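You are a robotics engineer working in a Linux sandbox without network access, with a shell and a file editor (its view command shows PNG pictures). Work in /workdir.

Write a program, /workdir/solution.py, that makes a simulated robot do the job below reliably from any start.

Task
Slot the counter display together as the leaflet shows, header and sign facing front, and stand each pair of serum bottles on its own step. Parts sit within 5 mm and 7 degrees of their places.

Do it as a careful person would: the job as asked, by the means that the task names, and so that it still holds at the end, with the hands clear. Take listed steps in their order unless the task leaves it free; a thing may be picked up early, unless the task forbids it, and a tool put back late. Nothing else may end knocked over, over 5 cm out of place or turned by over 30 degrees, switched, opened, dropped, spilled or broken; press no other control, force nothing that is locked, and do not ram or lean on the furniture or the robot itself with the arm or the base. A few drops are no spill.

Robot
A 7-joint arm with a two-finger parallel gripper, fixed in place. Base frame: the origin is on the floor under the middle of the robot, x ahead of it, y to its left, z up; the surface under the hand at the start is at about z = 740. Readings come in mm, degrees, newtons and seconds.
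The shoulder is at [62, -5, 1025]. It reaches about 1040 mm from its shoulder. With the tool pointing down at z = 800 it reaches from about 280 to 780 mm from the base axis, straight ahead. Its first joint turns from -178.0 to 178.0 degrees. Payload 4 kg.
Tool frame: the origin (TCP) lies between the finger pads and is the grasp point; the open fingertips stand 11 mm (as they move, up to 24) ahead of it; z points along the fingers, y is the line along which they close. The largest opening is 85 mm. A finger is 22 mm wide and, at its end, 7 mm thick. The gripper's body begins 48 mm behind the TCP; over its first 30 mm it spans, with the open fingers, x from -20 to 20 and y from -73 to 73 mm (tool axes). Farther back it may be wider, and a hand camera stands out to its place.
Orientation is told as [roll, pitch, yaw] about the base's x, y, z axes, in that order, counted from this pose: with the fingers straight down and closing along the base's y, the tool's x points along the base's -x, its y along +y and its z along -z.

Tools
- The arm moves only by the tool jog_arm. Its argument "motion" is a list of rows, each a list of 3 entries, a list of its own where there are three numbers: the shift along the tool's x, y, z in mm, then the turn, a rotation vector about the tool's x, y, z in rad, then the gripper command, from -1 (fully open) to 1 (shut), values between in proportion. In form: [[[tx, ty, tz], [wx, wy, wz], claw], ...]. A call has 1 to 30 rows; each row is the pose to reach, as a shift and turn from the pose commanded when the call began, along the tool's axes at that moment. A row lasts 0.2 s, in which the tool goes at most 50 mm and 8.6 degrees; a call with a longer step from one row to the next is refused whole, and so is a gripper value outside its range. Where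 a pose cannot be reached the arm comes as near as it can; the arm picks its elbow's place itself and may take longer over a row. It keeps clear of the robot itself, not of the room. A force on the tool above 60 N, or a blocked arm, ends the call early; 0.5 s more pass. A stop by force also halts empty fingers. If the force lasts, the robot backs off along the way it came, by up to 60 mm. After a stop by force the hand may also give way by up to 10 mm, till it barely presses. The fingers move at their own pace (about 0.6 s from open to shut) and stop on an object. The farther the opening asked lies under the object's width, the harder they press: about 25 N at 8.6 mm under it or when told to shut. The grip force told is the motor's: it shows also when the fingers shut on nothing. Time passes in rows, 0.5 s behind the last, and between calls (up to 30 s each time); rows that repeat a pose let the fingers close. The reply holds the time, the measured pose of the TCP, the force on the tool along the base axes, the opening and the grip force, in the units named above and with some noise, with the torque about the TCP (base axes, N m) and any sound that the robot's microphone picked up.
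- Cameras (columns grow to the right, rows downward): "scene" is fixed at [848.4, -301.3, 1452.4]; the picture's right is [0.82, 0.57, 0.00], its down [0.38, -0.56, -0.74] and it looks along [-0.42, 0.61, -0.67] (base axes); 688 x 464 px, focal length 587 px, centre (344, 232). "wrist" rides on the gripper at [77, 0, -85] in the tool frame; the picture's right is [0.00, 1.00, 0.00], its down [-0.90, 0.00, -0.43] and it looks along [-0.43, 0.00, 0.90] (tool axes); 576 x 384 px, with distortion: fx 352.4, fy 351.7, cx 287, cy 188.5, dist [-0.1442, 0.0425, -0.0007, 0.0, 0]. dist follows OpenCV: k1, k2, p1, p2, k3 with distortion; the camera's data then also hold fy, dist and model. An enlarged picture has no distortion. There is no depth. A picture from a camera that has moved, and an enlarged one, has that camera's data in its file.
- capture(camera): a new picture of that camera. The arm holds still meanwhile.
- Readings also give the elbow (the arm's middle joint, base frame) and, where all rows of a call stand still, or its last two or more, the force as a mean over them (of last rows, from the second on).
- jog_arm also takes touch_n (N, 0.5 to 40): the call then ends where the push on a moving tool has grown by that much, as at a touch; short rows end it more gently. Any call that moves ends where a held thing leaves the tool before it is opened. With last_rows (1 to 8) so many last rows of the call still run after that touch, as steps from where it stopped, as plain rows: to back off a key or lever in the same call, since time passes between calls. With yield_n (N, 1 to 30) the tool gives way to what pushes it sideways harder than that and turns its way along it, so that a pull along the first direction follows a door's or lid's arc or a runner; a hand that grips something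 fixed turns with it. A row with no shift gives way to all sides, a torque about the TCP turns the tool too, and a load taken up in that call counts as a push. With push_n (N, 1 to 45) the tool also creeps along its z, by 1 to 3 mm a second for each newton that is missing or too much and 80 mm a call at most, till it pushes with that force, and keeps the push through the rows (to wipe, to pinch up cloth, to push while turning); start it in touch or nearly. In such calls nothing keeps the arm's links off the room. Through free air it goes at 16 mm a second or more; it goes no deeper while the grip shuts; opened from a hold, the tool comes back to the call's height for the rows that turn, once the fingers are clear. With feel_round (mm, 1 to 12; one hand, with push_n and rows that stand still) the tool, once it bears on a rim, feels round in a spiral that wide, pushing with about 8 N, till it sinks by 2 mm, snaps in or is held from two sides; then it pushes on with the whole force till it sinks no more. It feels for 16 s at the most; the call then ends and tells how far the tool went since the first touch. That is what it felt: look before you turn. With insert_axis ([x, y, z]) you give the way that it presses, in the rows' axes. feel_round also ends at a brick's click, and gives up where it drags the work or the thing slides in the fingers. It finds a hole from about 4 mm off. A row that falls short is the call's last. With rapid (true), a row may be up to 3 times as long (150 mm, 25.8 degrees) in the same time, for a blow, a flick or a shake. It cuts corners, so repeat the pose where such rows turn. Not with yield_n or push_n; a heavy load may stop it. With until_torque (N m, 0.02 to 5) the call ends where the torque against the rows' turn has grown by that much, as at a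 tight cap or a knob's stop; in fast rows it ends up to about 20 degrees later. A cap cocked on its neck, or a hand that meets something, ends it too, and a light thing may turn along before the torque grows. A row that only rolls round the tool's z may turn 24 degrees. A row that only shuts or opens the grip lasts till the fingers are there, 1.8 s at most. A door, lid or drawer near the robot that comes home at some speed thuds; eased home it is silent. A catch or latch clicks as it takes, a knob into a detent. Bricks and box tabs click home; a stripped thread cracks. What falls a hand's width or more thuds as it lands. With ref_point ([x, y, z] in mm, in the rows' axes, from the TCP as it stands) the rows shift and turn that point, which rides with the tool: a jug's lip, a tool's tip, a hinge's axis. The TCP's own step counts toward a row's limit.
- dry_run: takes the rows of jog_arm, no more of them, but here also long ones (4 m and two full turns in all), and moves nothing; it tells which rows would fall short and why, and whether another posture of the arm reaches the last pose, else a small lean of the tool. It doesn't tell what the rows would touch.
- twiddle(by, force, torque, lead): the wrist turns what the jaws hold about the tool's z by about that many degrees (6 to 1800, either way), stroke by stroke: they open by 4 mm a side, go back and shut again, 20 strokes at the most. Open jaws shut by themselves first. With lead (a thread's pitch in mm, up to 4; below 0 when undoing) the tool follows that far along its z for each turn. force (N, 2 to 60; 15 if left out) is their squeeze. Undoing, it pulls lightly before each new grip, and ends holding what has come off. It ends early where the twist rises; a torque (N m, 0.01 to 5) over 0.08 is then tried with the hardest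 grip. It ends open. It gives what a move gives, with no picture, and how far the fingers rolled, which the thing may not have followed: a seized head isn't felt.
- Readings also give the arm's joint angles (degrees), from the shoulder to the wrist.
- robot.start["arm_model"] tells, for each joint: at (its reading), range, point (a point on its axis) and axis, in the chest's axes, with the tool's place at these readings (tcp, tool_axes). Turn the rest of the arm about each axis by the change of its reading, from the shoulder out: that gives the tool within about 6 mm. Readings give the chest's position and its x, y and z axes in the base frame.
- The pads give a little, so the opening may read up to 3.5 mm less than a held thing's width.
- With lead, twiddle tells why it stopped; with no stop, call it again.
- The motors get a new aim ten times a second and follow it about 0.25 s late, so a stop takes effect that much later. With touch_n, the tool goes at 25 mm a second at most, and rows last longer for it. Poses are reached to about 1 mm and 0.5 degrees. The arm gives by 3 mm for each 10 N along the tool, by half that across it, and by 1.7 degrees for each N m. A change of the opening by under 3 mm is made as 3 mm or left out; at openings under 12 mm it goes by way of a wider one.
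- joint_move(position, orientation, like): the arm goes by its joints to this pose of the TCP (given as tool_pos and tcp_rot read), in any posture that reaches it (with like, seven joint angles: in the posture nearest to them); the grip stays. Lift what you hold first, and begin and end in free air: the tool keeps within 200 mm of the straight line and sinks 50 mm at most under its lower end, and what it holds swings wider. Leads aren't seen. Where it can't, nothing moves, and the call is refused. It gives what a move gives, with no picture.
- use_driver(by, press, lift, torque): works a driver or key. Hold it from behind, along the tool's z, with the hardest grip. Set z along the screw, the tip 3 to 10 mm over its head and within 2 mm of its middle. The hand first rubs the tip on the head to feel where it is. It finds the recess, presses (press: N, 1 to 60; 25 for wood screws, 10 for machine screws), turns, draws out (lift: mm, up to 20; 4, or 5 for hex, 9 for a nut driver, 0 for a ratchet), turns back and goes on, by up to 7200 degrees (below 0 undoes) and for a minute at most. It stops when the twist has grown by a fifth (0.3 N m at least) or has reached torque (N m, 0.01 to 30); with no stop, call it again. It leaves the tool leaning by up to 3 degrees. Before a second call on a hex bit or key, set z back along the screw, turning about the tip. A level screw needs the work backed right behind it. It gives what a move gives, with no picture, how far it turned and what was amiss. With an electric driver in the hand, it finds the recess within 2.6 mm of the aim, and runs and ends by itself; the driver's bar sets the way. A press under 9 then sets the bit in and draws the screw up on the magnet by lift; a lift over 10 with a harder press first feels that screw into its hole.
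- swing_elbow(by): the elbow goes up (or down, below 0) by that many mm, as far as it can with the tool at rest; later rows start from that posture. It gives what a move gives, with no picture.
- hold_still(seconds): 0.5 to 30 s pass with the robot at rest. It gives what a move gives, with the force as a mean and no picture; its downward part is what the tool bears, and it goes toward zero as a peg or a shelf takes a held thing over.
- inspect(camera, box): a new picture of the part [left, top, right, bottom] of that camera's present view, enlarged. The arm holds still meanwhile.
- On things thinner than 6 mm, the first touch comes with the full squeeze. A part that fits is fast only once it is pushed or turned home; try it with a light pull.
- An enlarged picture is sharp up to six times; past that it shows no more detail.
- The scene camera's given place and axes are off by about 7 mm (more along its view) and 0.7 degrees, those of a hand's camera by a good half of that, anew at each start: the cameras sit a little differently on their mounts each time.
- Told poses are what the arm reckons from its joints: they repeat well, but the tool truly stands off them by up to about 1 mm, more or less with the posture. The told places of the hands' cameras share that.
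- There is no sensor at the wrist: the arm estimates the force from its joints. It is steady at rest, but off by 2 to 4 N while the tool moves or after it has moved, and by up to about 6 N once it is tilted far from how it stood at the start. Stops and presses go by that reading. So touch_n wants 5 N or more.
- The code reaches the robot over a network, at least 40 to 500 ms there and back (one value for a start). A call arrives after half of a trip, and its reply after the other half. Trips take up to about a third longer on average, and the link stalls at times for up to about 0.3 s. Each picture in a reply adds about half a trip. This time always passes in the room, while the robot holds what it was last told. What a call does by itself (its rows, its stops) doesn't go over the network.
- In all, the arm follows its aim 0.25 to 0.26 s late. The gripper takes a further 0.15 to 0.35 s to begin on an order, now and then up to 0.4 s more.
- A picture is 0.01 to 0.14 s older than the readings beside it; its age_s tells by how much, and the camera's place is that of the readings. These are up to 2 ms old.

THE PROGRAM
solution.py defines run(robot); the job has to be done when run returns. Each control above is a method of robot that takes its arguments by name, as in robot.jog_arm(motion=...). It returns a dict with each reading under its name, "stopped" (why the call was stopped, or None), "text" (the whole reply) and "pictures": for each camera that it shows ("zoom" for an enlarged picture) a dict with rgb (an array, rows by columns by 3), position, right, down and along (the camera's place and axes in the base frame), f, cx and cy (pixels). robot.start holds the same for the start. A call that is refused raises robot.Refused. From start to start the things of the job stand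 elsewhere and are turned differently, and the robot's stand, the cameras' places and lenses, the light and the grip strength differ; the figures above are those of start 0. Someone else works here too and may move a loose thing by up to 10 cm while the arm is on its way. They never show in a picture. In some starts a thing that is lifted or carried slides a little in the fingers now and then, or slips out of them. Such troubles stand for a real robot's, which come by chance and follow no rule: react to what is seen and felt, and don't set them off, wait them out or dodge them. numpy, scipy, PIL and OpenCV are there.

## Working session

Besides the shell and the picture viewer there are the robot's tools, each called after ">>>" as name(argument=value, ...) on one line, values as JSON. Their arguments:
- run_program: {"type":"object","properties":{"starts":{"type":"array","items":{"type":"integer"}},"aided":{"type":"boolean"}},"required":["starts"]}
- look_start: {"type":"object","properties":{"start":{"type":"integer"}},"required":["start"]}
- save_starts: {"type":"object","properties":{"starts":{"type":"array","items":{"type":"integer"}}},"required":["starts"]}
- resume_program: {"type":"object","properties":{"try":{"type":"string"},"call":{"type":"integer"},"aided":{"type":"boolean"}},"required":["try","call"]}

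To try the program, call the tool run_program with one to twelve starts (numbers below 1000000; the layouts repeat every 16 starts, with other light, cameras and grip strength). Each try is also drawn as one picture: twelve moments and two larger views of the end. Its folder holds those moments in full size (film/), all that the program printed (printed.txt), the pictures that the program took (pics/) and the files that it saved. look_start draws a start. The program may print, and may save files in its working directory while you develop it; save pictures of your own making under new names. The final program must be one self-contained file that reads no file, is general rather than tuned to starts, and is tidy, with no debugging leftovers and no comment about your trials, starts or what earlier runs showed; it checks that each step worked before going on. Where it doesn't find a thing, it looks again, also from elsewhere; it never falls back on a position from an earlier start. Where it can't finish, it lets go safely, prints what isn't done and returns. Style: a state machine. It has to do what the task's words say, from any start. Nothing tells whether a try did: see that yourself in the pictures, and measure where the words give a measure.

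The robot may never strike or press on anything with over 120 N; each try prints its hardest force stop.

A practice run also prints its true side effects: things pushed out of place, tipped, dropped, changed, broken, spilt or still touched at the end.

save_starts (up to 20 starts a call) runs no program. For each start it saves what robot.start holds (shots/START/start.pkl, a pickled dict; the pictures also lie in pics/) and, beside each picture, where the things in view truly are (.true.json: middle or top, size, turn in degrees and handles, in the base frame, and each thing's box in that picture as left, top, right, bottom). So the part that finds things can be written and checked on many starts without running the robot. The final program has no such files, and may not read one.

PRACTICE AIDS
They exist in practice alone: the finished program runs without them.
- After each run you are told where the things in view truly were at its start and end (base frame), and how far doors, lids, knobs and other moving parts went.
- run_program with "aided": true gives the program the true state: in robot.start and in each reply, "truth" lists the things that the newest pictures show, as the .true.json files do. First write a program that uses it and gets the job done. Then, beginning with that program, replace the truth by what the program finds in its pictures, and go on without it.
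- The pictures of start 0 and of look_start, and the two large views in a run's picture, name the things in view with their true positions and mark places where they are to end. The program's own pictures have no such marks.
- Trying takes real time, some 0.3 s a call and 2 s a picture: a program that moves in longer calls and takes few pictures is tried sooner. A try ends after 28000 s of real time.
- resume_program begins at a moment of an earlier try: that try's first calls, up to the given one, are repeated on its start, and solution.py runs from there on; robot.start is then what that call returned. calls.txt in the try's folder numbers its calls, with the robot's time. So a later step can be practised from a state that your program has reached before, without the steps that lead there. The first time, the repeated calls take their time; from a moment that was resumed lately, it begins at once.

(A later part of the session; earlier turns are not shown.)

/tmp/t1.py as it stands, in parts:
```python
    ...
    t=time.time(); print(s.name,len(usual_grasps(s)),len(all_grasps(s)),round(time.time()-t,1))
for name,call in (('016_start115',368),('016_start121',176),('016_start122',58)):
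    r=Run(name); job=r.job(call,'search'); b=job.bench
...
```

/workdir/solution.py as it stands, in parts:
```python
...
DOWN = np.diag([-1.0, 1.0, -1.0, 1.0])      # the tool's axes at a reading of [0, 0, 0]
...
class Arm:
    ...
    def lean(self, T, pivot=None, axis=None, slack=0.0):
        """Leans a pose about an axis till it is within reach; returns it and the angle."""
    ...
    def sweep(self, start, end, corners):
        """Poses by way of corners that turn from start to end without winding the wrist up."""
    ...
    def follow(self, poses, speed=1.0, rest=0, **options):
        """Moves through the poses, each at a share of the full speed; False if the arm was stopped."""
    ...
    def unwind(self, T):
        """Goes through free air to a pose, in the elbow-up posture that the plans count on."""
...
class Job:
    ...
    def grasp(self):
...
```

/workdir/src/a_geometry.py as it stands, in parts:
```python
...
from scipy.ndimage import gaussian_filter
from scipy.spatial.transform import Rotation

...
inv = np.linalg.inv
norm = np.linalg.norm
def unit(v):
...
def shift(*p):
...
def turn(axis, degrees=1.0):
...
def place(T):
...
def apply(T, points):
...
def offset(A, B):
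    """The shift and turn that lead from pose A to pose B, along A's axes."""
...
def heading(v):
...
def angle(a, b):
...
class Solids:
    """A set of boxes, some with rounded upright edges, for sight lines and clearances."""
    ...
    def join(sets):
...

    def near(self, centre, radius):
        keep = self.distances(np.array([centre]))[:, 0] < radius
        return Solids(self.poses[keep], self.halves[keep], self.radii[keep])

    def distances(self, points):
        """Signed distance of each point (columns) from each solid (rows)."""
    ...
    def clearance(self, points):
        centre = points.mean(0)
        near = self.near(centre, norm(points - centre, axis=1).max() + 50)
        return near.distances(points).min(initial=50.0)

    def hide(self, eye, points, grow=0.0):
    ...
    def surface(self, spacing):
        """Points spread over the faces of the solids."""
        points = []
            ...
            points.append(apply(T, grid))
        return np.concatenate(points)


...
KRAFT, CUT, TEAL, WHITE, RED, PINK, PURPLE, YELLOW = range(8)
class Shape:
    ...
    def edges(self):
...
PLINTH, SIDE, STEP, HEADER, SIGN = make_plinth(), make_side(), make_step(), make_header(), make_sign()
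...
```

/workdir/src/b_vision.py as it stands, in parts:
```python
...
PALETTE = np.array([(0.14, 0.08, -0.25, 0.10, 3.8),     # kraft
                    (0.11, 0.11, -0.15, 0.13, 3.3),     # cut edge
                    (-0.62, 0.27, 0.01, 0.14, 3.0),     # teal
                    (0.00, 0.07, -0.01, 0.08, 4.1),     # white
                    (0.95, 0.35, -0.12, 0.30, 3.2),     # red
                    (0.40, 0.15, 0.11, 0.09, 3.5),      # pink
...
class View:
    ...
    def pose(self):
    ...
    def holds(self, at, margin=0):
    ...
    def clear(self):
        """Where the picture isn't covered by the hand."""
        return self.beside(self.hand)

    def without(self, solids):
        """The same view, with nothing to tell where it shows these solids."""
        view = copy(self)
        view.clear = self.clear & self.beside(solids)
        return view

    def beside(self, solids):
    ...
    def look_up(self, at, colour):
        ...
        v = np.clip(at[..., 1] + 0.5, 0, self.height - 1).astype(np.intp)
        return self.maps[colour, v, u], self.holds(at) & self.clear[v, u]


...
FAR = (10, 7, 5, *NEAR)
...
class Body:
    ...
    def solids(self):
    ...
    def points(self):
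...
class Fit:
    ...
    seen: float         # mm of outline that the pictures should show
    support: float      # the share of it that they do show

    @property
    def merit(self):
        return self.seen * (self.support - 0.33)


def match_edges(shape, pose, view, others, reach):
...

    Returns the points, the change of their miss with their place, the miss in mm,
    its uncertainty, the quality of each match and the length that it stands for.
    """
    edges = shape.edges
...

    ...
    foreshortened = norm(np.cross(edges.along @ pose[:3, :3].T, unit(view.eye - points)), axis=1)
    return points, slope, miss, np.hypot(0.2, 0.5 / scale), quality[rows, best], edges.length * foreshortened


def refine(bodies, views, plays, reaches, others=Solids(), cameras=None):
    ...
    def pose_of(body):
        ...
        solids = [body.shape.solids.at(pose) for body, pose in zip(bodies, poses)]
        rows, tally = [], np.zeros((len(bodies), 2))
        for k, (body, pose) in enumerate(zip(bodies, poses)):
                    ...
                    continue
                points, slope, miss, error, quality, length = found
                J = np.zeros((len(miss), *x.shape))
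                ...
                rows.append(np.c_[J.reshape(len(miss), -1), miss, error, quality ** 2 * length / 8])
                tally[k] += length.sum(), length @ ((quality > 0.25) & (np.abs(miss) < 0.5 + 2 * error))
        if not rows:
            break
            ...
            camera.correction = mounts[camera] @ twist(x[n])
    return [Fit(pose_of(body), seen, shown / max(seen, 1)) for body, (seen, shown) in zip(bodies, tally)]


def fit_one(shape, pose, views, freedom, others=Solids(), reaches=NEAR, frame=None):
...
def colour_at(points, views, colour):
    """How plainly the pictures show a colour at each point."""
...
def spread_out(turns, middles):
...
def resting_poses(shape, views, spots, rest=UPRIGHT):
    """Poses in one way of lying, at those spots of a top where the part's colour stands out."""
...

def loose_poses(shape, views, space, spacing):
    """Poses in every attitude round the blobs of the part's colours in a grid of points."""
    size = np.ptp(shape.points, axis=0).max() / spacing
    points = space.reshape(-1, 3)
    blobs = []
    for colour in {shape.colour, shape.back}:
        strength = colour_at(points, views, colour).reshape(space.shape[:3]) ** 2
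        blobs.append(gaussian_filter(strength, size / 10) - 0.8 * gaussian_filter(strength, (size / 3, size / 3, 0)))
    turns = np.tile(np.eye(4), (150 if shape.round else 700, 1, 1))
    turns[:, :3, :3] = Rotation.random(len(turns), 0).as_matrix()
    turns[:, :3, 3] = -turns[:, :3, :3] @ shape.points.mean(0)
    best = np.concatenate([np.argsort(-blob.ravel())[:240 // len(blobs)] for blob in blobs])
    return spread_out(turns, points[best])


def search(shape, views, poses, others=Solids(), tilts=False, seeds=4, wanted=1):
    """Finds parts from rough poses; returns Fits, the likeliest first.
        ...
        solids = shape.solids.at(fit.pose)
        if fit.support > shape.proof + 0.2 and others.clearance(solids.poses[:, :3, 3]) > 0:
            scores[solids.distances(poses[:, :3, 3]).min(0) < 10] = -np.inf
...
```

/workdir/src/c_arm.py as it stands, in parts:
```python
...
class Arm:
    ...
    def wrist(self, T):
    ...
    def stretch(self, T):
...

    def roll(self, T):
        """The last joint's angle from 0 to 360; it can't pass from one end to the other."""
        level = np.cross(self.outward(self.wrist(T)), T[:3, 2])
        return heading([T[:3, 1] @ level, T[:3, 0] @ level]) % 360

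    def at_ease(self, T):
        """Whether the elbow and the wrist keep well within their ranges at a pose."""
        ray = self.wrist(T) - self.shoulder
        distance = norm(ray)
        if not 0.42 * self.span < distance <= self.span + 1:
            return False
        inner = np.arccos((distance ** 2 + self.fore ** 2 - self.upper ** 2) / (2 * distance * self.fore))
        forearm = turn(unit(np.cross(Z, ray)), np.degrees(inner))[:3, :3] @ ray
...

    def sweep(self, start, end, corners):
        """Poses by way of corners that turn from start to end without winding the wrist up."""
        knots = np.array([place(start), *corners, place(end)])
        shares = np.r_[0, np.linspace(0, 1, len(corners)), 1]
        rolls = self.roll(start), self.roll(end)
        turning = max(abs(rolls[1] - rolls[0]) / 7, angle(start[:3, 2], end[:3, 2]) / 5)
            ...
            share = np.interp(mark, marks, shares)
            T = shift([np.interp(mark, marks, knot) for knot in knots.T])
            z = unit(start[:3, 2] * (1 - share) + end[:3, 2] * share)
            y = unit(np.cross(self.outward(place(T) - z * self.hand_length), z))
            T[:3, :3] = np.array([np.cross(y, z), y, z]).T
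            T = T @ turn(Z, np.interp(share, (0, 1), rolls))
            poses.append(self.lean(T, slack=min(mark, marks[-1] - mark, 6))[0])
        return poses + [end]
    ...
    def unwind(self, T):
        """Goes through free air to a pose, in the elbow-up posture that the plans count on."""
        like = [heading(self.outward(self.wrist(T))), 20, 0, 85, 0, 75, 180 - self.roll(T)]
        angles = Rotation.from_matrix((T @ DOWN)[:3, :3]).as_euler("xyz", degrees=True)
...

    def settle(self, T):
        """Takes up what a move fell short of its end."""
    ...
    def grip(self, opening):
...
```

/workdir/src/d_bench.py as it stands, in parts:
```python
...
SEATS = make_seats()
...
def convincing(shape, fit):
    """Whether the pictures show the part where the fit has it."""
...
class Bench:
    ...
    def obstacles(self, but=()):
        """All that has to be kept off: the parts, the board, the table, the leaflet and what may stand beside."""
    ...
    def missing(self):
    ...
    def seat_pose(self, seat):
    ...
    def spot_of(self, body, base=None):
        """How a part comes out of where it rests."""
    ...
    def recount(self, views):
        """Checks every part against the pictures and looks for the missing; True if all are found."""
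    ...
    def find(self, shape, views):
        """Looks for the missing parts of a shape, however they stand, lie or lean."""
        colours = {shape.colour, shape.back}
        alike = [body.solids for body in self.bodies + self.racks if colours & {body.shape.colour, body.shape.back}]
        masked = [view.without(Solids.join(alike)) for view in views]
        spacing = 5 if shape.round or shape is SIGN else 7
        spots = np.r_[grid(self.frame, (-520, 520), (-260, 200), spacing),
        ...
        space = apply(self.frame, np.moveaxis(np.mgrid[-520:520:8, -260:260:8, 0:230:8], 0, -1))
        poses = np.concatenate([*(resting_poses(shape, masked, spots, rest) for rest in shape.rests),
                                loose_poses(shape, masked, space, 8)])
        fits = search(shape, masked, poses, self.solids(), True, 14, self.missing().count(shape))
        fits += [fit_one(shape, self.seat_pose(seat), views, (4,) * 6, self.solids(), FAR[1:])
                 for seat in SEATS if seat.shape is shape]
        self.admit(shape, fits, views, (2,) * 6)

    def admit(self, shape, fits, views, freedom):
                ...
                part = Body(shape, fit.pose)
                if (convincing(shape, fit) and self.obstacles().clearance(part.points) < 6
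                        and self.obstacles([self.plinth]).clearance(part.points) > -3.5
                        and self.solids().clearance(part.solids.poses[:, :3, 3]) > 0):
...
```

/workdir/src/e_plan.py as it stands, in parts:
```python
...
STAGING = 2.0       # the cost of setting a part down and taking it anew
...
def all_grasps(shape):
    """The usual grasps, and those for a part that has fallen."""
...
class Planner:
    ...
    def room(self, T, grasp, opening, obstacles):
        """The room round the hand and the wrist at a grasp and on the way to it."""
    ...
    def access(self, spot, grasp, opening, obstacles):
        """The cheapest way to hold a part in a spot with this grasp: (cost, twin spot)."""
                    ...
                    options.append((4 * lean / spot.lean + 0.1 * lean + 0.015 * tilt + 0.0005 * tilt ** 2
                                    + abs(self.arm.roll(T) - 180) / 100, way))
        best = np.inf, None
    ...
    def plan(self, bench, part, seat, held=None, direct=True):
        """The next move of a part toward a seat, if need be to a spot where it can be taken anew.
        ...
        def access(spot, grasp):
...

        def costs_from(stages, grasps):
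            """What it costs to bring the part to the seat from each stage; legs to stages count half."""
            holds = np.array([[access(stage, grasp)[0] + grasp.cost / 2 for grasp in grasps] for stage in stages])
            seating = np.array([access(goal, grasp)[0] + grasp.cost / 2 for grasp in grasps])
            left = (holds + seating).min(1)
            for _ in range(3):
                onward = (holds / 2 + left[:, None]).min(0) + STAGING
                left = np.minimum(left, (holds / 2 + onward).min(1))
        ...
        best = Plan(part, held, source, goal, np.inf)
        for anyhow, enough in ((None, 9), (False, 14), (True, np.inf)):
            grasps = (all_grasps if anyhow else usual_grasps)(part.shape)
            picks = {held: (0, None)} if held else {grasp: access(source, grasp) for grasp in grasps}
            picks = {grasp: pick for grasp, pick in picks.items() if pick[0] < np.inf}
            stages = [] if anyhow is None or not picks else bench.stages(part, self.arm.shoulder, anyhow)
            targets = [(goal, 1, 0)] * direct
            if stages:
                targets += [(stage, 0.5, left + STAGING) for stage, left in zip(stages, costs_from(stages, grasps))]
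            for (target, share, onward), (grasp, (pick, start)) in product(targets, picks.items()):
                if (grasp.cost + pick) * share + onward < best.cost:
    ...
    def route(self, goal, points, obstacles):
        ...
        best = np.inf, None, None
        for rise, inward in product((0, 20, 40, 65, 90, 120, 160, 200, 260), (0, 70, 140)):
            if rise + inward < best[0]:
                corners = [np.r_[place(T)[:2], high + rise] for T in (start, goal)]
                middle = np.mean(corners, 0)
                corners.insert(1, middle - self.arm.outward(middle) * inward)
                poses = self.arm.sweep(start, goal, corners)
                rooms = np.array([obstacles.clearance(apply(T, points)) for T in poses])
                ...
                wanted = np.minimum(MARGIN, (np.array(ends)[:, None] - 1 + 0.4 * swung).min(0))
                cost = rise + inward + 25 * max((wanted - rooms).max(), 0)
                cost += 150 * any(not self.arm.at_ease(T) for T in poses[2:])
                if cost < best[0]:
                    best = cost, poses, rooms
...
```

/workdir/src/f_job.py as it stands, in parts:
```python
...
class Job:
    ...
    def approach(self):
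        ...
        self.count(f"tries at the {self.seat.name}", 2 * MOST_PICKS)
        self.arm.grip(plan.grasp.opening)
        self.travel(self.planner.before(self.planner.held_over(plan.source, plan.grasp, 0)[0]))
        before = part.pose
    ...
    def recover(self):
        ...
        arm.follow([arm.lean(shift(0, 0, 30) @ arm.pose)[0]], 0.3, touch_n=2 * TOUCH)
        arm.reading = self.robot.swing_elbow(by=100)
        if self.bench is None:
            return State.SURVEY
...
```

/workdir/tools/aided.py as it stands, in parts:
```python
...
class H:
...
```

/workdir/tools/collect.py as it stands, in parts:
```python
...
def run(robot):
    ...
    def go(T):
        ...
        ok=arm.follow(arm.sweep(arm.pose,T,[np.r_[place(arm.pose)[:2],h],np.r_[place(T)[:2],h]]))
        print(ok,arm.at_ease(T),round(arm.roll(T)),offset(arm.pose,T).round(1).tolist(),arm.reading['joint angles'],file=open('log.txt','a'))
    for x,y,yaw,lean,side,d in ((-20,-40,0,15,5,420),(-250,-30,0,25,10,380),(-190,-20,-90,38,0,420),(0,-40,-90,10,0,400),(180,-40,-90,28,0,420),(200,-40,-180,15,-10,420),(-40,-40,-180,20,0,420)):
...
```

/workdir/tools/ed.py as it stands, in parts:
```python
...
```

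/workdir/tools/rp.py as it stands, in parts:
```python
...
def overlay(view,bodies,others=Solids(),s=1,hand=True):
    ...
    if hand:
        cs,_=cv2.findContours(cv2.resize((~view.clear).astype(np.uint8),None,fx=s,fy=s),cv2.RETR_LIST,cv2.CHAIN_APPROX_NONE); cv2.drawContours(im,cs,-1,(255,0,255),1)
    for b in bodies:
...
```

View /workdir/view/a.png

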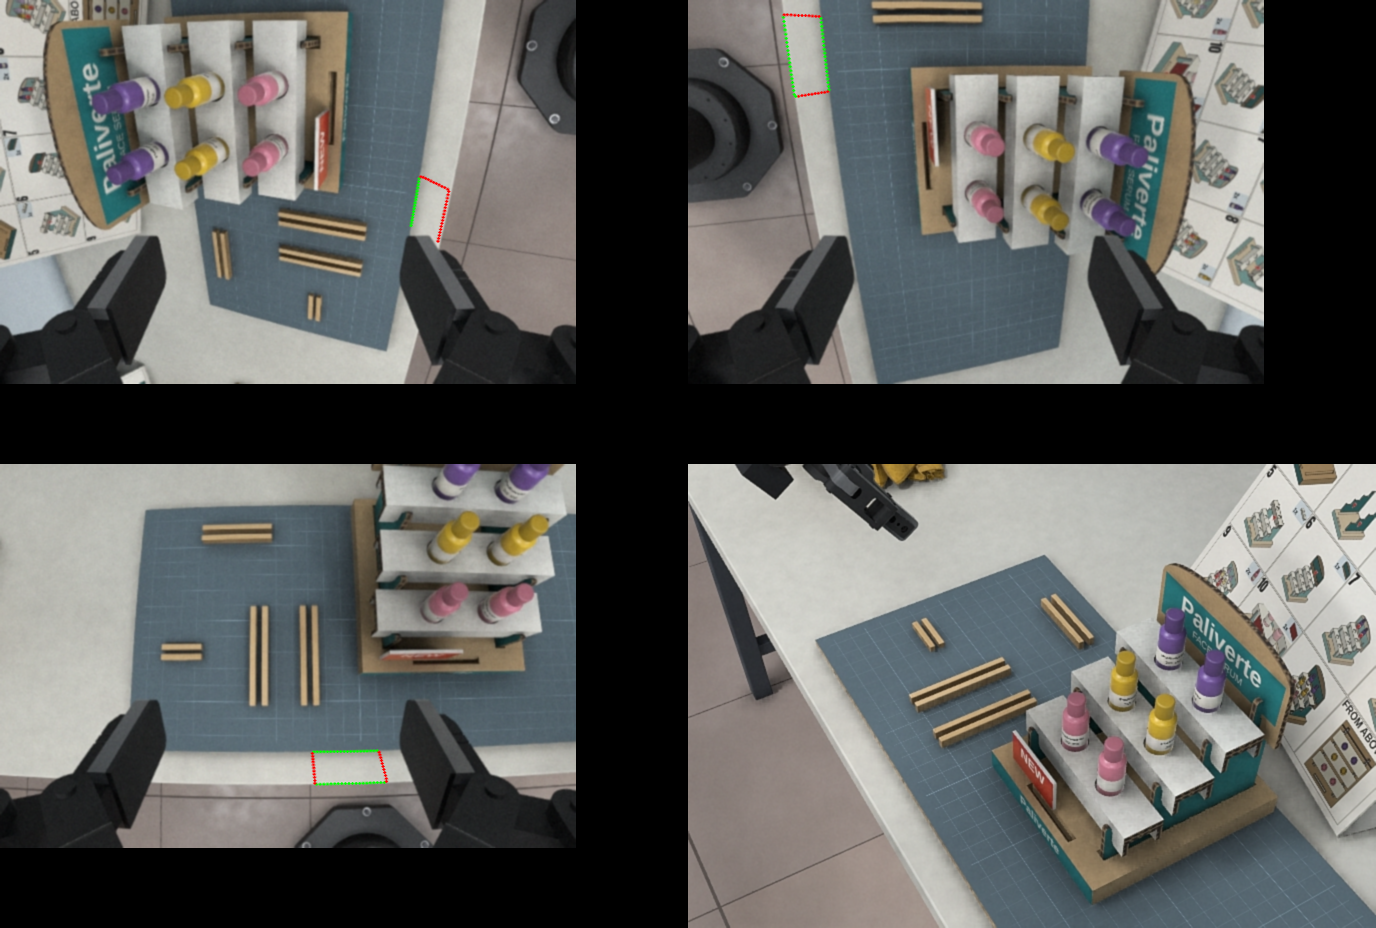

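```bash
cd /workdir && cat > /tmp/e5.py <<'E'
from ed import sub
sub('b_vision.py','''        """Where the picture isn't covered by the hand."""
        return self.beside(self.hand)

    def without(self, solids):
        """The same view, with nothing to tell where it shows these solids."""
        view = copy(self)
        view.clear = self.clear & self.beside(solids)
        return view
''','''        """For each colour, where the picture tells of it: that is where the hand doesn't cover it."""
        return np.tile(self.beside(self.hand), (len(PALETTE), 1, 1))

    def without(self, bodies):
        """The same view, telling nothing of the colours of these bodies where it shows them."""
        view = copy(self)
        view.clear = self.clear.copy()
        for body in bodies:
            view.clear[[body.shape.colour, body.shape.back]] &= self.beside(body.solids)
        return view
''',
'self.holds(at) & self.clear[v, u]','self.holds(at) & self.clear[colour, v, u]',
'''    support: float      # the share of it that they do show
''','''    support: float      # the share of it that they do show
    least: float = 1.0  # that share among the edges of the direction that shows worst
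''',
'''    its uncertainty, the quality of each match and the length that it stands for.
''','''    its uncertainty, the quality of each match, the length that it stands for and its direction.
''',
'''    return points, slope, miss, np.hypot(0.2, 0.5 / scale), quality[rows, best], edges.length * foreshortened
''','''    error = np.hypot(0.2, 0.5 / scale)
    return points, slope, miss, error, quality[rows, best], edges.length * foreshortened, edges.along
''',
'rows, tally = [], np.zeros((len(bodies), 2))','rows, tally = [], np.zeros((len(bodies), 2, 3))',
'points, slope, miss, error, quality, length = found','points, slope, miss, error, quality, length, along = found',
'''                tally[k] += length.sum(), length @ ((quality > 0.25) & (np.abs(miss) < 0.5 + 2 * error))
''','''                shown = (quality > 0.25) & (np.abs(miss) < 0.5 + 2 * error)
                tally[k] += np.array([length, length * shown]) @ along ** 2
''',
'''    return [Fit(pose_of(body), seen, shown / max(seen, 1)) for body, (seen, shown) in zip(bodies, tally)]
''','''    return [Fit(pose_of(body), seen.sum(), shown.sum() / max(seen.sum(), 1),
                (shown / np.maximum(seen, 1))[seen >= 0.15 * seen.sum()].min())
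            for body, (seen, shown) in zip(bodies, tally)]
''',
'''        return self.seen * (self.support - 0.33)
''','''        return self.seen * (self.support - 0.33)
''',
'''def loose_poses(shape, views, space, spacing):
    """Poses in every attitude round the blobs of the part's colours in a grid of points."""''','''def loose_poses(shape, views, space, spacing, colour):
    """Poses in every attitude round the blobs of one of the part's colours in a grid of points."""''',
'''    blobs = []
    for colour in {shape.colour, shape.back}:
        strength = colour_at(points, views, colour).reshape(space.shape[:3]) ** 2
        blobs.append(gaussian_filter(strength, size / 10) - 0.8 * gaussian_filter(strength, (size / 3, size / 3, 0)))
''','''    strength = colour_at(points, views, colour).reshape(space.shape[:3]) ** 2
    blobs = gaussian_filter(strength, size / 10) - 0.8 * gaussian_filter(strength, (size / 3, size / 3, 0))
''',
'''    best = np.concatenate([np.argsort(-blob.ravel())[:240 // len(blobs)] for blob in blobs])
    return spread_out(turns, points[best])
''','''    return spread_out(turns, points[np.argsort(-blobs.ravel())[:160]])
''',
'''        if fit.support > shape.proof + 0.2 and others''','''        if fit.support > shape.proof + 0.2 and fit.least > shape.proof and others''')
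sub('d_bench.py','''        colours = {shape.colour, shape.back}
        alike = [body.solids for body in self.bodies + self.racks if colours & {body.shape.colour, body.shape.back}]
        masked = [view.without(Solids.join(alike)) for view in views]
''','''        masked = [view.without(self.bodies + self.racks) for view in views]
''',
'''        poses = np.concatenate([*(resting_poses(shape, masked, spots, rest) for rest in shape.rests),
                                loose_poses(shape, masked, space, 8)])
        fits = search(shape, masked, poses, self.solids(), True, 14, self.missing().count(shape))
        fits += [fit_one(shape, self.seat_pose(seat), views, (4,) * 6, self.solids(), FAR[1:])
                 for seat in SEATS if seat.shape is shape]
''','''        guesses = [resting_poses(shape, masked, spots, rest) for rest in shape.rests]
        guesses += [loose_poses(shape, masked, space, 8, colour) for colour in {shape.colour, shape.back}]
        fits = [fit_one(shape, self.seat_pose(seat), views, (4,) * 6, self.solids(), FAR[1:])
                for seat in SEATS if seat.shape is shape]
        for poses in guesses:
            fits += search(shape, masked, poses, self.solids(), True, 5, self.missing().count(shape))
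''',
'''                if (convincing(shape, fit) and self.obstacles().clearance(part.points) < 6
''','''                if (convincing(shape, fit) and fit.least > shape.proof / 2
                        and self.obstacles().clearance(part.points) < 6
''')
sub('tools/rp.py','(~view.clear)','(~view.clear[CUT])')
sub('c_arm.py','''    def roll(self, T):
        """How far the hand is wound, from 0 to 360; it can't pass from one end to the other."""
        forearm = self.forearm(self.wrist(T))
        return heading([-T[:3, 0] @ forearm, T[:3, 1] @ forearm]) % 360

    def at_ease(self, T):
        """Whether the elbow and the wrist keep well within their ranges at a pose."""
        forearm, fingers = self.forearm(self.wrist(T)), T[:3, 2]
        sideways = angle(fingers - forearm * (fingers @ forearm), forearm * forearm[2] - Z)
        return (0.42 * self.span < self.stretch(T) <= self.span + 1 and sideways < 100
                and 20 < angle(forearm, fingers) < 113 and 22 < self.roll(T) < 338)
''','''    def unrolled(self, point, fingers):
        """The tool's pose at a point with its fingers along a way, when the wrist is bent but not wound."""
        forearm = self.forearm(point - fingers * self.hand_length)
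        over = unit(Z - forearm * forearm[2])
        x = over - (forearm + fingers) * (fingers @ over) / (1 + forearm @ fingers)
        T = shift(point)
        T[:3, :3] = np.array([x, np.cross(fingers, x), fingers]).T
        return T

    def roll(self, T):
        """How far the hand is wound, from -180 to 180; it can't pass from one end to the other."""
        return heading(T[:3, 0] @ self.unrolled(place(T), T[:3, 2])[:3, :3])

    def at_ease(self, T):
        """Whether the elbow and the wrist keep well within their ranges at a pose."""
        forearm, fingers, roll = self.forearm(self.wrist(T)), T[:3, 2], self.roll(T)
        under = unit(forearm * forearm[2] - Z)
        bend, sideways = angle(forearm, fingers), heading([fingers @ under, fingers @ np.cross(forearm, under)])
        free = abs(roll - sideways) < 158 if bend > 20 and abs(sideways) < 100 else abs(roll) < 100
        return free and bend < 113 and 0.42 * self.span < self.stretch(T) <= self.span + 1
''',
'''            T = shift([np.interp(mark, marks, knot) for knot in knots.T])
            z = unit(start[:3, 2] * (1 - share) + end[:3, 2] * share)
            y = unit(np.cross(self.forearm(place(T) - z * self.hand_length), z))
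            T[:3, :3] = np.array([np.cross(y, z), y, z]).T
            T = T @ turn(Z, np.interp(share, (0, 1), rolls))
''','''            point = np.array([np.interp(mark, marks, knot) for knot in knots.T])
            fingers = unit(start[:3, 2] * (1 - share) + end[:3, 2] * share - Z * 1e-3)
            T = self.unrolled(point, fingers) @ turn(Z, np.interp(share, (0, 1), rolls))
''',
'0, 75, 180 - self.roll(T)]','0, 75, -self.roll(T)]')
sub('e_plan.py','abs(self.arm.roll(T) - 180) / 100','abs(self.arm.roll(T)) / 100')
E
PYTHONPATH=tools python /tmp/e5.py; cat > /tmp/t3.py <<'E'
import sys; sys.path.insert(0,'tools')
from rp import *
r=Run('016_start121'); job=r.job(); a=job.arm
for n in range(5,200,14):
    if r.rec[n][0]!='jog_arm': continue
    a.reading=r.reply(n); T=a.pose; f=a.forearm(a.wrist(T)); z=T[:3,2]; u=unit(f*f[2]-Z)
    old=heading([-T[:3,0]@f,T[:3,1]@f])%360
    print(round(old-180),round(a.roll(T)),round(heading([z@u,z@np.cross(f,u)])),np.round(a.reading['joint angles'][4:]))
E
python /tmp/t3.py; python /tmp/t1.py
```

```text
-90 -85 5 [-8. 66. 93.]
5 5 -1 [-12.  86.  -1.]
65 65 0 [-28.  61. -48.]
75 66 -9 [-19.  84. -71.]
74 69 -5 [-12.  66. -61.]
77 68 -9 [-15.  78. -72.]
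-80 -64 15 [-13.  84.  79.]
86 88 1 [-14.  57. -75.]
side 22 297 0.5
step 54 264 0.4
header 342 474 0.4
sign 30 598 0.2
pink bottle 8 52 0.0
016_start115 5 True 12.9
   sign [-41.12 -92.63  45.08] 1 err [ 0.65 -1.46 -2.91] 0
   State.APPROACH 111.6
   5.0805853092524895 sign 80 False [30, 30] [ -0.57 -96.93  32.81]
016_start121 5 True 15.3
   header [-252.29   53.65   12.44] 101 err [ 0.84  0.25 -0.98] 101
   State.SEARCH 0.1
016_start122 5 True 13.1
   side [-20.18 -11.1   28.81] 90 err [-0.74 -0.17 -3.03] 90
   State.SEARCH 3.5
```

```bash
cd /workdir && cat > /tmp/e6.py <<'E'
from ed import sub
sub('a_geometry.py','''    def near(self, centre, radius):
        keep = self.distances(np.array([centre]))[:, 0] < radius
        return Solids(self.poses[keep], self.halves[keep], self.radii[keep])
''','''    def only(self, keep):
        return Solids(self.poses[keep], self.halves[keep], self.radii[keep])

    def near(self, centre, radius):
        return self.only(self.distances(np.array([centre]))[:, 0] < radius)
''',
'''        centre = points.mean(0)
        near = self.near(centre, norm(points - centre, axis=1).max() + 50)
        return near.distances(points).min(initial=50.0)
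''','''        """The least distance of the points from the solids, up to 50."""
        groups = np.resize(points, (len(points) // 20 + 1, 20, 3))
        rough = self.distances(groups[:, 10])
        close = rough - norm(groups - groups[:, 10:11], axis=-1).max(1) <= rough.min(initial=50.0)
        return self.only(close.any(1)).distances(groups[close.any(0)].reshape(-1, 3)).min(initial=50.0)
''',
'''        """Points spread over the faces of the solids."""''','''        """Points spread over the faces of the solids, with neighbours following each other."""''',
'''        return np.concatenate(points)
''','''        points = np.concatenate(points)
        return points[KDTree(points).indices]
''','from scipy.spatial.transform','from scipy.spatial import KDTree\nfrom scipy.spatial.transform')
sub('e_plan.py','''        def costs_from(stages, grasps):
            """What it costs to bring the part to the seat from each stage; legs to stages count half."""
            holds = np.array([[access(stage, grasp)[0] + grasp.cost / 2 for grasp in grasps] for stage in stages])
            seating = np.array([access(goal, grasp)[0] + grasp.cost / 2 for grasp in grasps])
            left = (holds + seating).min(1)
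            for _ in range(3):
''','''        def costs_from(stages, grasps, further):
            """What it costs to bring the part to the seat from each stage; legs to further stages count half."""
            grasps = [grasp for grasp in grasps if further or access(goal, grasp)[1]]
            holds = np.array([[access(stage, grasp)[0] + grasp.cost / 2 for grasp in grasps] for stage in stages])
            seating = np.array([access(goal, grasp)[0] + grasp.cost / 2 for grasp in grasps])
            left = (holds + seating).min(1, initial=np.inf)
            for _ in range(further):
''',
'''        for anyhow, enough in ((None, 9), (False, 14), (True, np.inf)):
            grasps = (all_grasps if anyhow else usual_grasps)(part.shape)
''','''        homes, anywhere = (bench.stages(part, self.arm.shoulder, anyhow) for anyhow in (False, True))
        for family, stages, further, enough in [
                (usual_grasps, [], 0, 9), (usual_grasps, homes, 0, 14), (all_grasps, [], 0, 9),
                (all_grasps, anywhere, 0, 16), (all_grasps, anywhere, 3, np.inf)]:
            grasps = family(part.shape)
''',
'''            stages = [] if anyhow is None or not picks else bench.stages(part, self.arm.shoulder, anyhow)
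''','',
'''            if stages:
                targets += [(stage, 0.5, left + STAGING) for stage, left in zip(stages, costs_from(stages, grasps))]
''','''            if stages and picks:
                targets += zip(stages, [0.5] * len(stages), costs_from(stages, grasps, further) + STAGING)
''')
E
PYTHONPATH=tools python /tmp/e6.py; python /tmp/t1.py 2>&1 | tail -11; cat > tools/wristtest.py <<'E'
def run(robot):
    job=Job(robot); a=job.arm; rng=np.random.default_rng(int(robot.start['tool_pos'][0]))
    out=open('log.txt','w'); F=shift(458,316,748)@turn(Z,-45)
    home=a.lean(shift(apply(F,(0,-60,420)))@turn(Z,-90)@DOWN)[0]; a.follow([a.lean(shift(Z*100)@a.pose)[0]]); a.unwind(home); n=0
    while n<45:
        p=apply(F,(rng.uniform(-300,300),rng.uniform(-140,160),rng.uniform(200,280)))
        z=turn(Z,rng.uniform(0,360))@turn(X,rng.uniform(25,90))@[0,0,-1,0]
        T=a.unrolled(p,z[:3])@turn(Z,rng.uniform(-180,180))
        if not a.at_ease(T) or T[2,0]<-.2 or apply(inv(F),a.wrist(T))[1]>150: continue
        n+=1; f=a.forearm(a.wrist(T)); u=unit(f*f[2]-Z); z=T[:3,2]
        for goal in (T,home):
            h=max(place(a.pose)[2],place(goal)[2]); c=[np.r_[place(q)[:2],h] for q in (a.pose,goal)]
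            try: ok=a.follow(a.sweep(a.pose,goal,[c[0],(c[0]+c[1])/2,c[1]]),.8)
            except robot.Refused as e: ok='refused'
            m=offset(a.pose,goal)
            print('T' if goal is T else '  h',ok,f'miss {norm(m[:3]):.1f} {norm(m[3:]):.1f}',f'bend {angle(f,z):.0f} side {heading([z@u,z@np.cross(f,u)]):.0f} roll {a.roll(T):.0f} str {a.stretch(T):.0f}'*(goal is T),np.round(a.reading['joint angles']).astype(int),str(a.reading['stopped'] or '')[:50],file=out,end='' if goal is T else '\n',flush=True)
        if ok is not True or abs(a.reading['joint angles'][4])>60: a.unwind(home); print('unwound',file=out)
E
python - <<'E'
import sys; sys.path.insert(0,'/workdir/tools'); import build
open('/workdir/solution.py','w').write(build.source(False)+'\n\n'+open('/workdir/tools/wristtest.py').read())
E
```

```text
pink bottle 8 52 0.0
016_start115 5 True 13.3
   sign [-41.12 -92.63  45.08] 1 err [ 0.65 -1.46 -2.91] 0
   State.APPROACH 1.9
   5.0805853092524895 sign 80 False [30, 30] [ -0.57 -96.93  32.81]
016_start121 5 True 15.0
   header [-252.29   53.65   12.44] 101 err [ 0.84  0.25 -0.98] 101
   State.SEARCH 0.2
016_start122 5 True 13.0
   side [-20.18 -11.1   28.81] 90 err [-0.74 -0.17 -3.03] 90
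   State.SEARCH 2.2
```

>>> run_program(starts=[0], aided=true)

```text
start 0: the program ran to its end; ended at 474 s after 100 calls; force stops 0; side effects: none; picture: runs/017_start0/film.png
truly, at the start (base frame, mm): display side middle [313.0, 397.0, 824.0], turned -45.0 degrees; display side middle [270.0, 440.0, 824.0], turned -45.0 degrees; display step middle [712.0, 217.0, 763.0], turned -45.0 degrees; serum bottle middle [429.0, 168.0, 782.0], turned -20.0 degrees; serum bottle middle [313.0, 301.0, 782.0], turned -23.0 degrees; display step middle [655.0, 161.0, 763.0], turned -45.0 degrees; serum bottle middle [511.0, 86.0, 782.0], turned 30.0 degrees; serum bottle middle [400.0, 219.0, 782.0], turned -45.0 degrees; display step middle [599.0, 104.0, 763.0], turned -45.0 degrees; serum bottle middle [346.0, 250.0, 782.0], turned -70.0 degrees; serum bottle middle [470.0, 127.0, 782.0], turned 5.0 degrees; display header middle [362.0, 574.0, 800.0], turned -45.0 degrees; display sign middle [206.0, 511.0, 769.0], turned -45.0 degrees; display plinth middle [486.0, 345.0, 761.0], turned -45.0 degrees; display work board middle [458.0, 316.0, 750.0], turned -45.0 degrees
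truly, at the end (base frame, mm): display side middle [313.0, 397.0, 824.0], turned -45.0 degrees; display side middle [270.0, 440.0, 824.0], turned -45.0 degrees; display step middle [712.0, 217.0, 763.0], turned -45.0 degrees; serum bottle middle [429.0, 168.0, 782.0], turned -20.0 degrees; serum bottle middle [313.0, 301.0, 782.0], turned -23.0 degrees; display step middle [655.0, 161.0, 763.0], turned -45.0 degrees; serum bottle middle [511.0, 86.0, 782.0], turned 30.0 degrees; serum bottle middle [400.0, 219.0, 782.0], turned -45.0 degrees; display step middle [599.0, 104.0, 763.0], turned -45.0 degrees; serum bottle middle [346.0, 250.0, 782.0], turned -70.0 degrees; serum bottle middle [470.0, 127.0, 782.0], turned 5.0 degrees; display header middle [362.0, 574.0, 800.0], turned -45.0 degrees; display sign middle [206.0, 511.0, 769.0], turned -45.0 degrees; display plinth middle [486.0, 345.0, 761.0], turned -45.0 degrees; display work board middle [458.0, 316.0, 750.0], turned -45.0 degrees
```

```bash
cd /workdir && sed 's/  */ /g' runs/017_start0/log.txt | cut -c1-150
```

```text
T True miss 0.6 0.5 bend 102 side -67 roll 17 str 533 [ 96 53 7 88 64 98 -82] h True miss 1.4 0.3 [ 36 20 -2 60 1 101 52] 
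T True miss 1.1 0.2 bend 65 side -60 roll -4 str 447 [ 66 25 9 107 58 62 -54] h True miss 0.6 0.3 [ 36 19 -3 60 1 100 52] 
T True miss 0.8 0.3 bend 8 side 80 roll -93 str 309 [ 31 4 -7 133 -81 7 174] h True miss 0.9 0.2 [ 35 20 -5 60 2 100 51] 
T True miss 1.8 0.2 bend 35 side -20 roll 67 str 457 [ 60 19 7 105 15 34 -83] h True miss 0.7 0.2 [ 34 20 -6 60 2 100 51] 
T True miss 0.4 0.3 bend 54 side 65 roll 22 str 332 [ 21 12 -4 129 -65 53 43] h True miss 1.6 0.4 [ 32 20 -9 60 3 100 50] 
T False miss 168.5 10.0 bend 104 side -32 roll 0 str 658 [ 75 44 54 35 -3 118 -3] h True miss 0.5 0.3 [ 59 21 36 61 -12 102 63] 
T True miss 0.4 0.2 bend 103 side -52 roll 81 str 572 [ 108 56 52 80 24 84 -109] h True miss 1.2 0.2 [ 51 19 23 61 -8 100 59] 
T True miss 0.9 0.3 bend 99 side -69 roll 27 str 675 [ 87 72 58 48 20 82 -78] h True miss 0.8 0.2 [ 50 20 22 61 -7 101 58] 
T True miss 0.3 0.2 bend 78 side -33 roll 113 str 592 [ 106 48 51 74 -2 71 -120] h True miss 0.7 0.3 [ 50 20 22 61 -8 101 59] 
T False miss 157.1 23.1 bend 103 side -34 roll 86 str 637 [ 55 41 48 40 5 117 -71] h True miss 1.6 0.3 [ 41 20 6 60 -2 101 54] 
T True miss 1.1 0.4 bend 54 side -38 roll 73 str 485 [ 87 25 22 100 27 49 -102] h True miss 0.4 0.5 [ 42 19 8 60 -3 101 55] 
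T True miss 2.0 0.3 bend 78 side 74 roll -54 str 579 [ -3 49 -5 77 -71 75 128] h True miss 1.0 0.1 [ 42 19 7 60 -2 100 54] 
T True miss 0.7 0.2 bend 41 side -56 roll 7 str 507 [ 69 31 34 95 31 31 -45] h True miss 1.7 0.4 [ 41 19 6 60 -2 100 55] 
T True miss 0.6 0.2 bend 79 side 36 roll 15 str 541 [ 45 33 6 86 -39 81 24] h True miss 1.3 0.3 [ 43 19 9 61 -3 100 55] 
T True miss 1.2 0.2 bend 92 side -76 roll -39 str 641 [ 82 68 29 60 53 79 -30] h True miss 1.1 0.2 [ 41 20 6 60 -2 100 54] 
T False miss 206.0 24.5 bend 104 side -9 roll -116 str 632 [ 30 29 7 48 0 117 83] h True miss 1.1 0.5 [ 42 19 7 60 -2 101 55] 
T True miss 0.7 0.5 bend 94 side 67 roll -55 str 581 [-11 58 3 77 -69 96 124] h True miss 2.0 0.3 [ 42 20 9 60 -3 101 55] 
T True miss 1.1 0.4 bend 66 side 156 roll -67 str 309 [ 62 64 81 134 -151 96 165] h True miss 0.4 0.4 [ 78 38 94 62 -42 114 87] 
T True miss 1.5 0.2 bend 25 side -64 roll -22 str 311 [ 73 3 1 133 64 25 -42] h True miss 1.6 0.4 [ 57 21 33 61 -12 101 62] 
T True miss 2.3 0.6 bend 87 side 33 roll -121 str 568 [ 7 40 2 80 -33 87 154] h True miss 0.8 0.4 [ 42 19 8 61 -3 100 55] 
T True miss 1.2 0.4 bend 96 side 56 roll -20 str 685 [ -6 58 2 43 -57 97 77] h True miss 1.9 0.3 [ 43 19 8 60 -3 100 54] 
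T True miss 1.3 0.3 bend 73 side -48 roll 45 str 623 [ 90 52 33 66 22 64 -78] h True miss 1.2 0.3 [ 44 20 10 60 -3 101 56] 
T True miss 1.3 0.3 bend 86 side 72 roll 4 str 522 [ -7 48 14 91 -79 95 70] h True miss 2.3 0.2 [ 44 20 10 60 -3 101 55] 
T True miss 2.0 0.5 bend 26 side -18 roll 49 str 354 [ 42 -3 15 125 19 26 -68] h True miss 0.6 0.4 [ 45 19 11 61 -4 100 56] 
T True miss 0.7 0.6 bend 36 side -126 roll -43 str 309 [ 40 16 2 133 126 36 -84] h True miss 1.4 0.2 [ 40 19 4 61 -1 100 54] 
T True miss 0.8 0.2 bend 15 side 97 roll -85 str 408 [-32 23 -44 113 -67 -2 159] h True miss 1.1 0.4 [ 41 19 5 61 -1 100 54] 
T True miss 1.2 0.5 bend 76 side 48 roll -69 str 591 [ 2 39 -6 74 -46 74 116] h True miss 2.0 0.1 [ 40 19 4 60 -1 100 53] 
T True miss 2.0 0.4 bend 97 side -68 roll 66 str 476 [ 105 57 -2 101 69 98 -135] h True miss 2.0 0.7 [ 29 20 -13 60 4 100 50] 
T True miss 2.2 0.5 bend 68 side -34 roll -19 str 602 [ 57 36 1 71 34 68 -15] h True miss 0.2 0.2 [ 29 20 -13 60 4 100 49] 
T True miss 1.0 0.3 bend 7 side 86 roll 73 str 420 [ 41 21 -21 112 -20 1 -50] h True miss 1.1 0.3 [ 30 20 -13 60 5 100 49] 
T True miss 1.5 0.2 bend 41 side -19 roll -14 str 510 [30 24 4 94 17 41 -3] h True miss 1.3 0.3 [ 29 20 -13 60 4 101 49] 
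T True miss 0.8 0.3 bend 45 side 60 roll -20 str 345 [ 13 3 -9 126 -60 44 81] h True miss 1.2 0.2 [ 30 20 -12 60 4 101 49] 
T True miss 1.8 0.2 bend 31 side 32 roll -80 str 433 [ 29 22 -28 109 -10 27 92] h True miss 1.6 0.3 [ 30 20 -13 60 4 100 49] 
T True miss 0.7 0.3 bend 60 side 64 roll 24 str 562 [ 12 40 -20 81 -52 51 34] h True miss 2.1 0.5 [ 29 20 -14 59 5 101 49] 
T True miss 2.9 0.3 bend 73 side -76 roll -37 str 582 [ 54 55 16 77 66 65 -37] h True miss 1.5 0.3 [ 29 20 -13 60 5 100 49] 
T True miss 1.1 0.5 bend 82 side 30 roll -108 str 691 [ 39 57 -35 40 0 79 127] h True miss 1.3 0.4 [ 30 20 -13 60 5 100 49] 
T True miss 1.4 0.1 bend 104 side 34 roll 180 str 714 [ 25 61 -18 27 -19 102 -150] h False miss 140.6 129.8 [ 38 44 36 26 -55 118 -175] 
unwound
T True miss 0.7 0.6 bend 53 side 27 roll 33 str 540 [ 27 24 8 87 -31 54 -2] h True miss 1.6 0.3 [ 36 20 -2 60 1 100 52] 
T True miss 2.8 0.3 bend 59 side -38 roll 13 str 628 [ 49 45 26 64 17 54 -40] h True miss 1.0 0.1 [ 36 20 -3 60 1 100 52] 
T True miss 0.7 0.3 bend 88 side -16 roll -141 str 547 [ 71 30 12 85 12 87 129] h True miss 0.4 0.6 [ 59 21 36 61 -13 102 64] 
T True miss 1.7 0.3 bend 23 side 72 roll 38 str 460 [ 58 26 26 105 -83 33 40] h True miss 1.2 0.4 [ 59 21 35 61 -12 102 63] 
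T True miss 1.6 0.4 bend 44 side 50 roll 22 str 388 [ 74 15 24 119 -55 49 33] h True miss 1.8 0.3 [ 58 21 36 62 -12 101 63] 
T True miss 1.0 0.3 bend 27 side -104 roll 23 str 318 [ 82 35 80 133 67 -15 -95] h True miss 1.9 0.4 [ 58 21 36 61 -13 102 63] 
T True miss 2.1 0.5 bend 72 side -67 roll -34 str 568 [98 54 56 81 25 49 -8] h True miss 0.9 0.2 [ 59 21 36 61 -12 101 63] 
T True miss 1.3 0.2 bend 46 side 53 roll -41 str 482 [ 27 25 35 100 -66 59 102] h True miss 1.0 0.2 [ 59 20 35 62 -12 101 62] 
```

```bash
cd /workdir && cat > /tmp/e7.py <<'E'
from ed import sub
sub('c_arm.py','''        free = abs(roll - sideways) < 158 if bend > 20 and abs(sideways) < 100 else abs(roll) < 100
        return free and bend < 113 and 0.42 * self.span < self.stretch(T) <= self.span + 1
''','''        if bend > 20 and abs(sideways) < 100:
            free = bend < 113 and abs(roll) < 170 and abs(roll - sideways) < 158
        else:
            free = bend < 45 and abs(roll) < 100
        return free and 0.38 * self.span < self.stretch(T) <= self.span + 1
''',
'''    def sweep(self, start, end, corners):
        """Poses by way of corners that turn from start to end without winding the wrist up."""
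        knots = np.array([place(start), *corners, place(end)])
        shares = np.r_[0, np.linspace(0, 1, len(corners)), 1]
''','''    def sweep(self, start, end, corners, midway):
        """Poses by way of three corners that turn from start to end without winding the wrist up.

        midway is the share of the turn that is done at the middle corner.
        """
        knots = np.array([place(start), *corners, place(end)])
        shares = np.array([0, 0, midway, 1, 1])
''',
'''    def settle(self, T):''','''    def raise_elbow(self):
        wrist = self.wrist(self.pose)
        if self.reading["elbow"][2] < (wrist - self.forearm(wrist) * self.fore)[2] - 30:
            self.reading = self.robot.swing_elbow(by=200)

    def settle(self, T):''')
sub('e_plan.py','''        for rise, inward in product((0, 20, 40, 65, 90, 120, 160, 200, 260), (0, 70, 140)):
            if rise + inward < best[0]:
''','''        for midway, rise, inward in product((0.5, 0, 1), (0, 20, 40, 65, 90, 120, 160, 200, 260), (0, 70, 140)):
            cost = rise + inward + 100 * (midway != 0.5)
            if cost < best[0]:
''','self.arm.sweep(start, goal, corners)','self.arm.sweep(start, goal, corners, midway)',
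'''                cost = rise + inward + 25 * max((wanted - rooms).max(), 0)
                cost += 150 * any(not self.arm.at_ease(T) for T in poses[2:])
''','''                cost += 25 * max((wanted - rooms).max(), 0) + 250 * any(not self.arm.at_ease(T) for T in poses[2:])
''')
sub('f_job.py','''        arm.reading = self.robot.swing_elbow(by=100)
''','''        arm.raise_elbow()
''','''        self.arm.grip(plan.grasp.opening)
        self.travel(''','''        self.arm.raise_elbow()
        self.arm.grip(plan.grasp.opening)
        self.travel(''')
E
PYTHONPATH=tools python /tmp/e7.py; cat > /tmp/t2.py <<'E'
import sys; sys.path.insert(0,'tools')
from rp import *
name,call='016_start122',58
r=Run(name); job=r.job(call,'search'); b=job.bench
end=[q[0] for q in r.snaps if q[0]>call][0]
b.recount([r.view(job,n) for n in range(call+1,end+1) if r.rec[n][0] in('capture','inspect')])
p=b.parts[-1]; src=b.spot_of(p); ob=b.obstacles([p]); P=job.planner
St=b.stages(p,job.arm.shoulder,True)
for s in St: print(np.round((inv(b.frame)@s.pose)[:3].ravel(),0))
goal=b.goal(SEATS[1])
for s in St+[goal]:
    ok=[g for g in all_grasps(SIDE) if P.access(s,g,g.opening,ob)[1]]
    print(len(ok),sorted({(g.width,round(heading([g.pose[1,2],-g.pose[2,2]])-90)) for g in ok if g.width==6}))
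for g in all_grasps(SIDE):
    T=src.pose@g.pose
    if P.access(src,g,g.opening,ob)[1]:
        print(g.width,np.round(g.pose[:3,2],2),'room',round(P.room(T,g,g.opening,ob),1),'|',[round(float(P.access(s,g,g.opening,ob)[0]),1) for s in St])
print(job.choose(), job.plan)
E
python /tmp/t2.py
```

```text
[ -1.   0.  -0. -70.  -0.  -1.   0.  10.  -0.   0.   1.  82.]
[ -1.   0.   0. -70.  -0.  -0.  -1.  10.  -0.  -1.   0.  98.]
[  1.  -0.  -0. -70.   0.   1.   0.  10.   0.  -0.   1.  82.]
[  1.   0.  -0. -70.   0.  -0.   1.  10.   0.  -1.  -0.  98.]
75 [(6, -15), (6, -8), (6, -4), (6, 0), (6, 4), (6, 8), (6, 12), (6, 15), (6, 16), (6, 20), (6, 30), (6, 45)]
6 [(6, -75), (6, -60), (6, -45), (6, -30)]
13 [(6, -60), (6, -45), (6, -30), (6, -20), (6, -16), (6, -15), (6, -12), (6, -8), (6, -4), (6, 0)]
35 [(6, -150), (6, -135), (6, -120), (6, -105), (6, -90)]
12 [(6, -60), (6, -45), (6, -30), (6, -20), (6, -16), (6, -15), (6, -12), (6, -8), (6, -4)]
78 [0.87 0.   0.5 ] room 8.2 | [inf, inf, inf, inf]
78 [0.87 0.   0.5 ] room 8.2 | [inf, inf, inf, inf]
78 [0.97 0.   0.26] room 8.5 | [inf, inf, inf, inf]
78 [0.97 0.   0.26] room 8.5 | [inf, inf, inf, inf]
55 [ 0.97 -0.26  0.  ] room 9.5 | [inf, inf, inf, inf]
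55 [1. 0. 0.] room 9.6 | [inf, inf, inf, 6.9]
55 [0.97 0.26 0.  ] room 9.5 | [inf, inf, inf, 5.3]
55 [0.87 0.5  0.  ] room 9.2 | [inf, inf, inf, 3.9]
55 [0.71 0.71 0.  ] room 8.6 | [inf, inf, inf, 2.8]
State.SEARCH None
```

```bash
cd /workdir && grep -H "choose>approach" runs/01[2-6]*/log.txt | awk '{for(i=1;i<=NF;i++) if($i=="cost" && $(i+1)>5.5) print}' | sed 's/runs.//; s/.log.txt:[0-9]* [0-9]*s choose>approach//' | cut -c1-110 | head -40
```

```text
013_start104 header cost 5.8 to 'header' lean 1.5 9.25 tilt 10
013_start105 header cost 6.4 to 'header' lean 1.5 9.25 tilt 20
013_start106 top step cost 11.7 to '' lean 14.25 0.0 tilt 10
013_start106 top step cost 7.6 to 'top step' lean 4.5 8.5 tilt 10
013_start106 header cost 10.8 to '' lean 8.0 0.0 tilt 15 cpu11
013_start106 header cost 5.7 to 'header' lean 0.0 16.0 tilt 0
013_start106 header cost 5.8 to 'header' lean 0.0 16.5 tilt 1
013_start106 header cost 5.8 to 'header' lean 0.0 16.25 tilt 0
013_start106 header cost 5.8 to 'header' lean 0.0 16.25 tilt 0
013_start106 header cost 5.7 to 'header' lean 0.0 16.0 tilt 0
013_start106 header cost 5.6 to 'header' lean 0.0 15.75 tilt 1
016_start108 header cost 5.9 to 'header' lean 1.75 10.0 tilt 5
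016_start108 sign cost 5.6 to 'sign' lean 0.0 0.0 tilt 0
016_start110 header cost 6.9 to 'header' lean 1.5 7.5 tilt 30
016_start115 header cost 6.9 to 'header' lean 1.5 7.25 tilt 30
016_start116 header cost 6.1 to 'header' lean 2.0 9.5 tilt 10
016_start121 header cost 6.5 to 'header' lean 2.75 8.5 tilt 15
016_start121 header cost 5.6 to 'header' lean 0.0 9.5 tilt 14
```

```bash
cd /workdir && grep -A7 "header cost 10.8" runs/013_start106/log.txt | cut -c1-190; echo; head -12 runs/015_start106/log.txt | cut -c1-190
```

```text
145 239s choose>approach header cost 10.8 to '' lean 8.0 0.0 tilt 15 cpu11
145 255s approach>grasp  fit 1110/0.76 err(0.1 0.8 -0.8) tilt 1/0
148 264s grasp>carry w 5.9
157 272s aim>insert slip(0.5 -0.5 -2.4 0.2 0.7 0.1) fit 1734/0.96 err(-0.2 1.3 0.3) tilt 1/1 | base fit 653/0.93 err(-0.6 1.3 0.4) tilt 0/0
   ! 164 stopped in row 4: the force on the tool changed by as much as was aske [] F [0.2, -3.7, -0.8] w 5.9
159 280s insert>release left 1.2 F(-1.6 -3.5 2.1) probes 7
167 283s verify>choose misfit(-1.0 -0.4 -0.2) 0.1 fit 1917/0.97 err(-0.4 0.6 -0.3) tilt 0/0
169 283s choose>approach header cost 5.7 to 'header' lean 0.0 16.0 tilt 0

182 310s insert>release stops [15.1] left 15.1 F(-2.6 -3.5 1.2) probes 7
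189 313s verify>choose misfit(1.0 0.4 1.7) 0.2 fit 2233/0.93 err(0.2 0.0 1.7) tilt 0/0
191 313s choose>approach left purple bottle cost 1.1 to 'left purple bottle' lean 0.0 0.25 tilt 10
```

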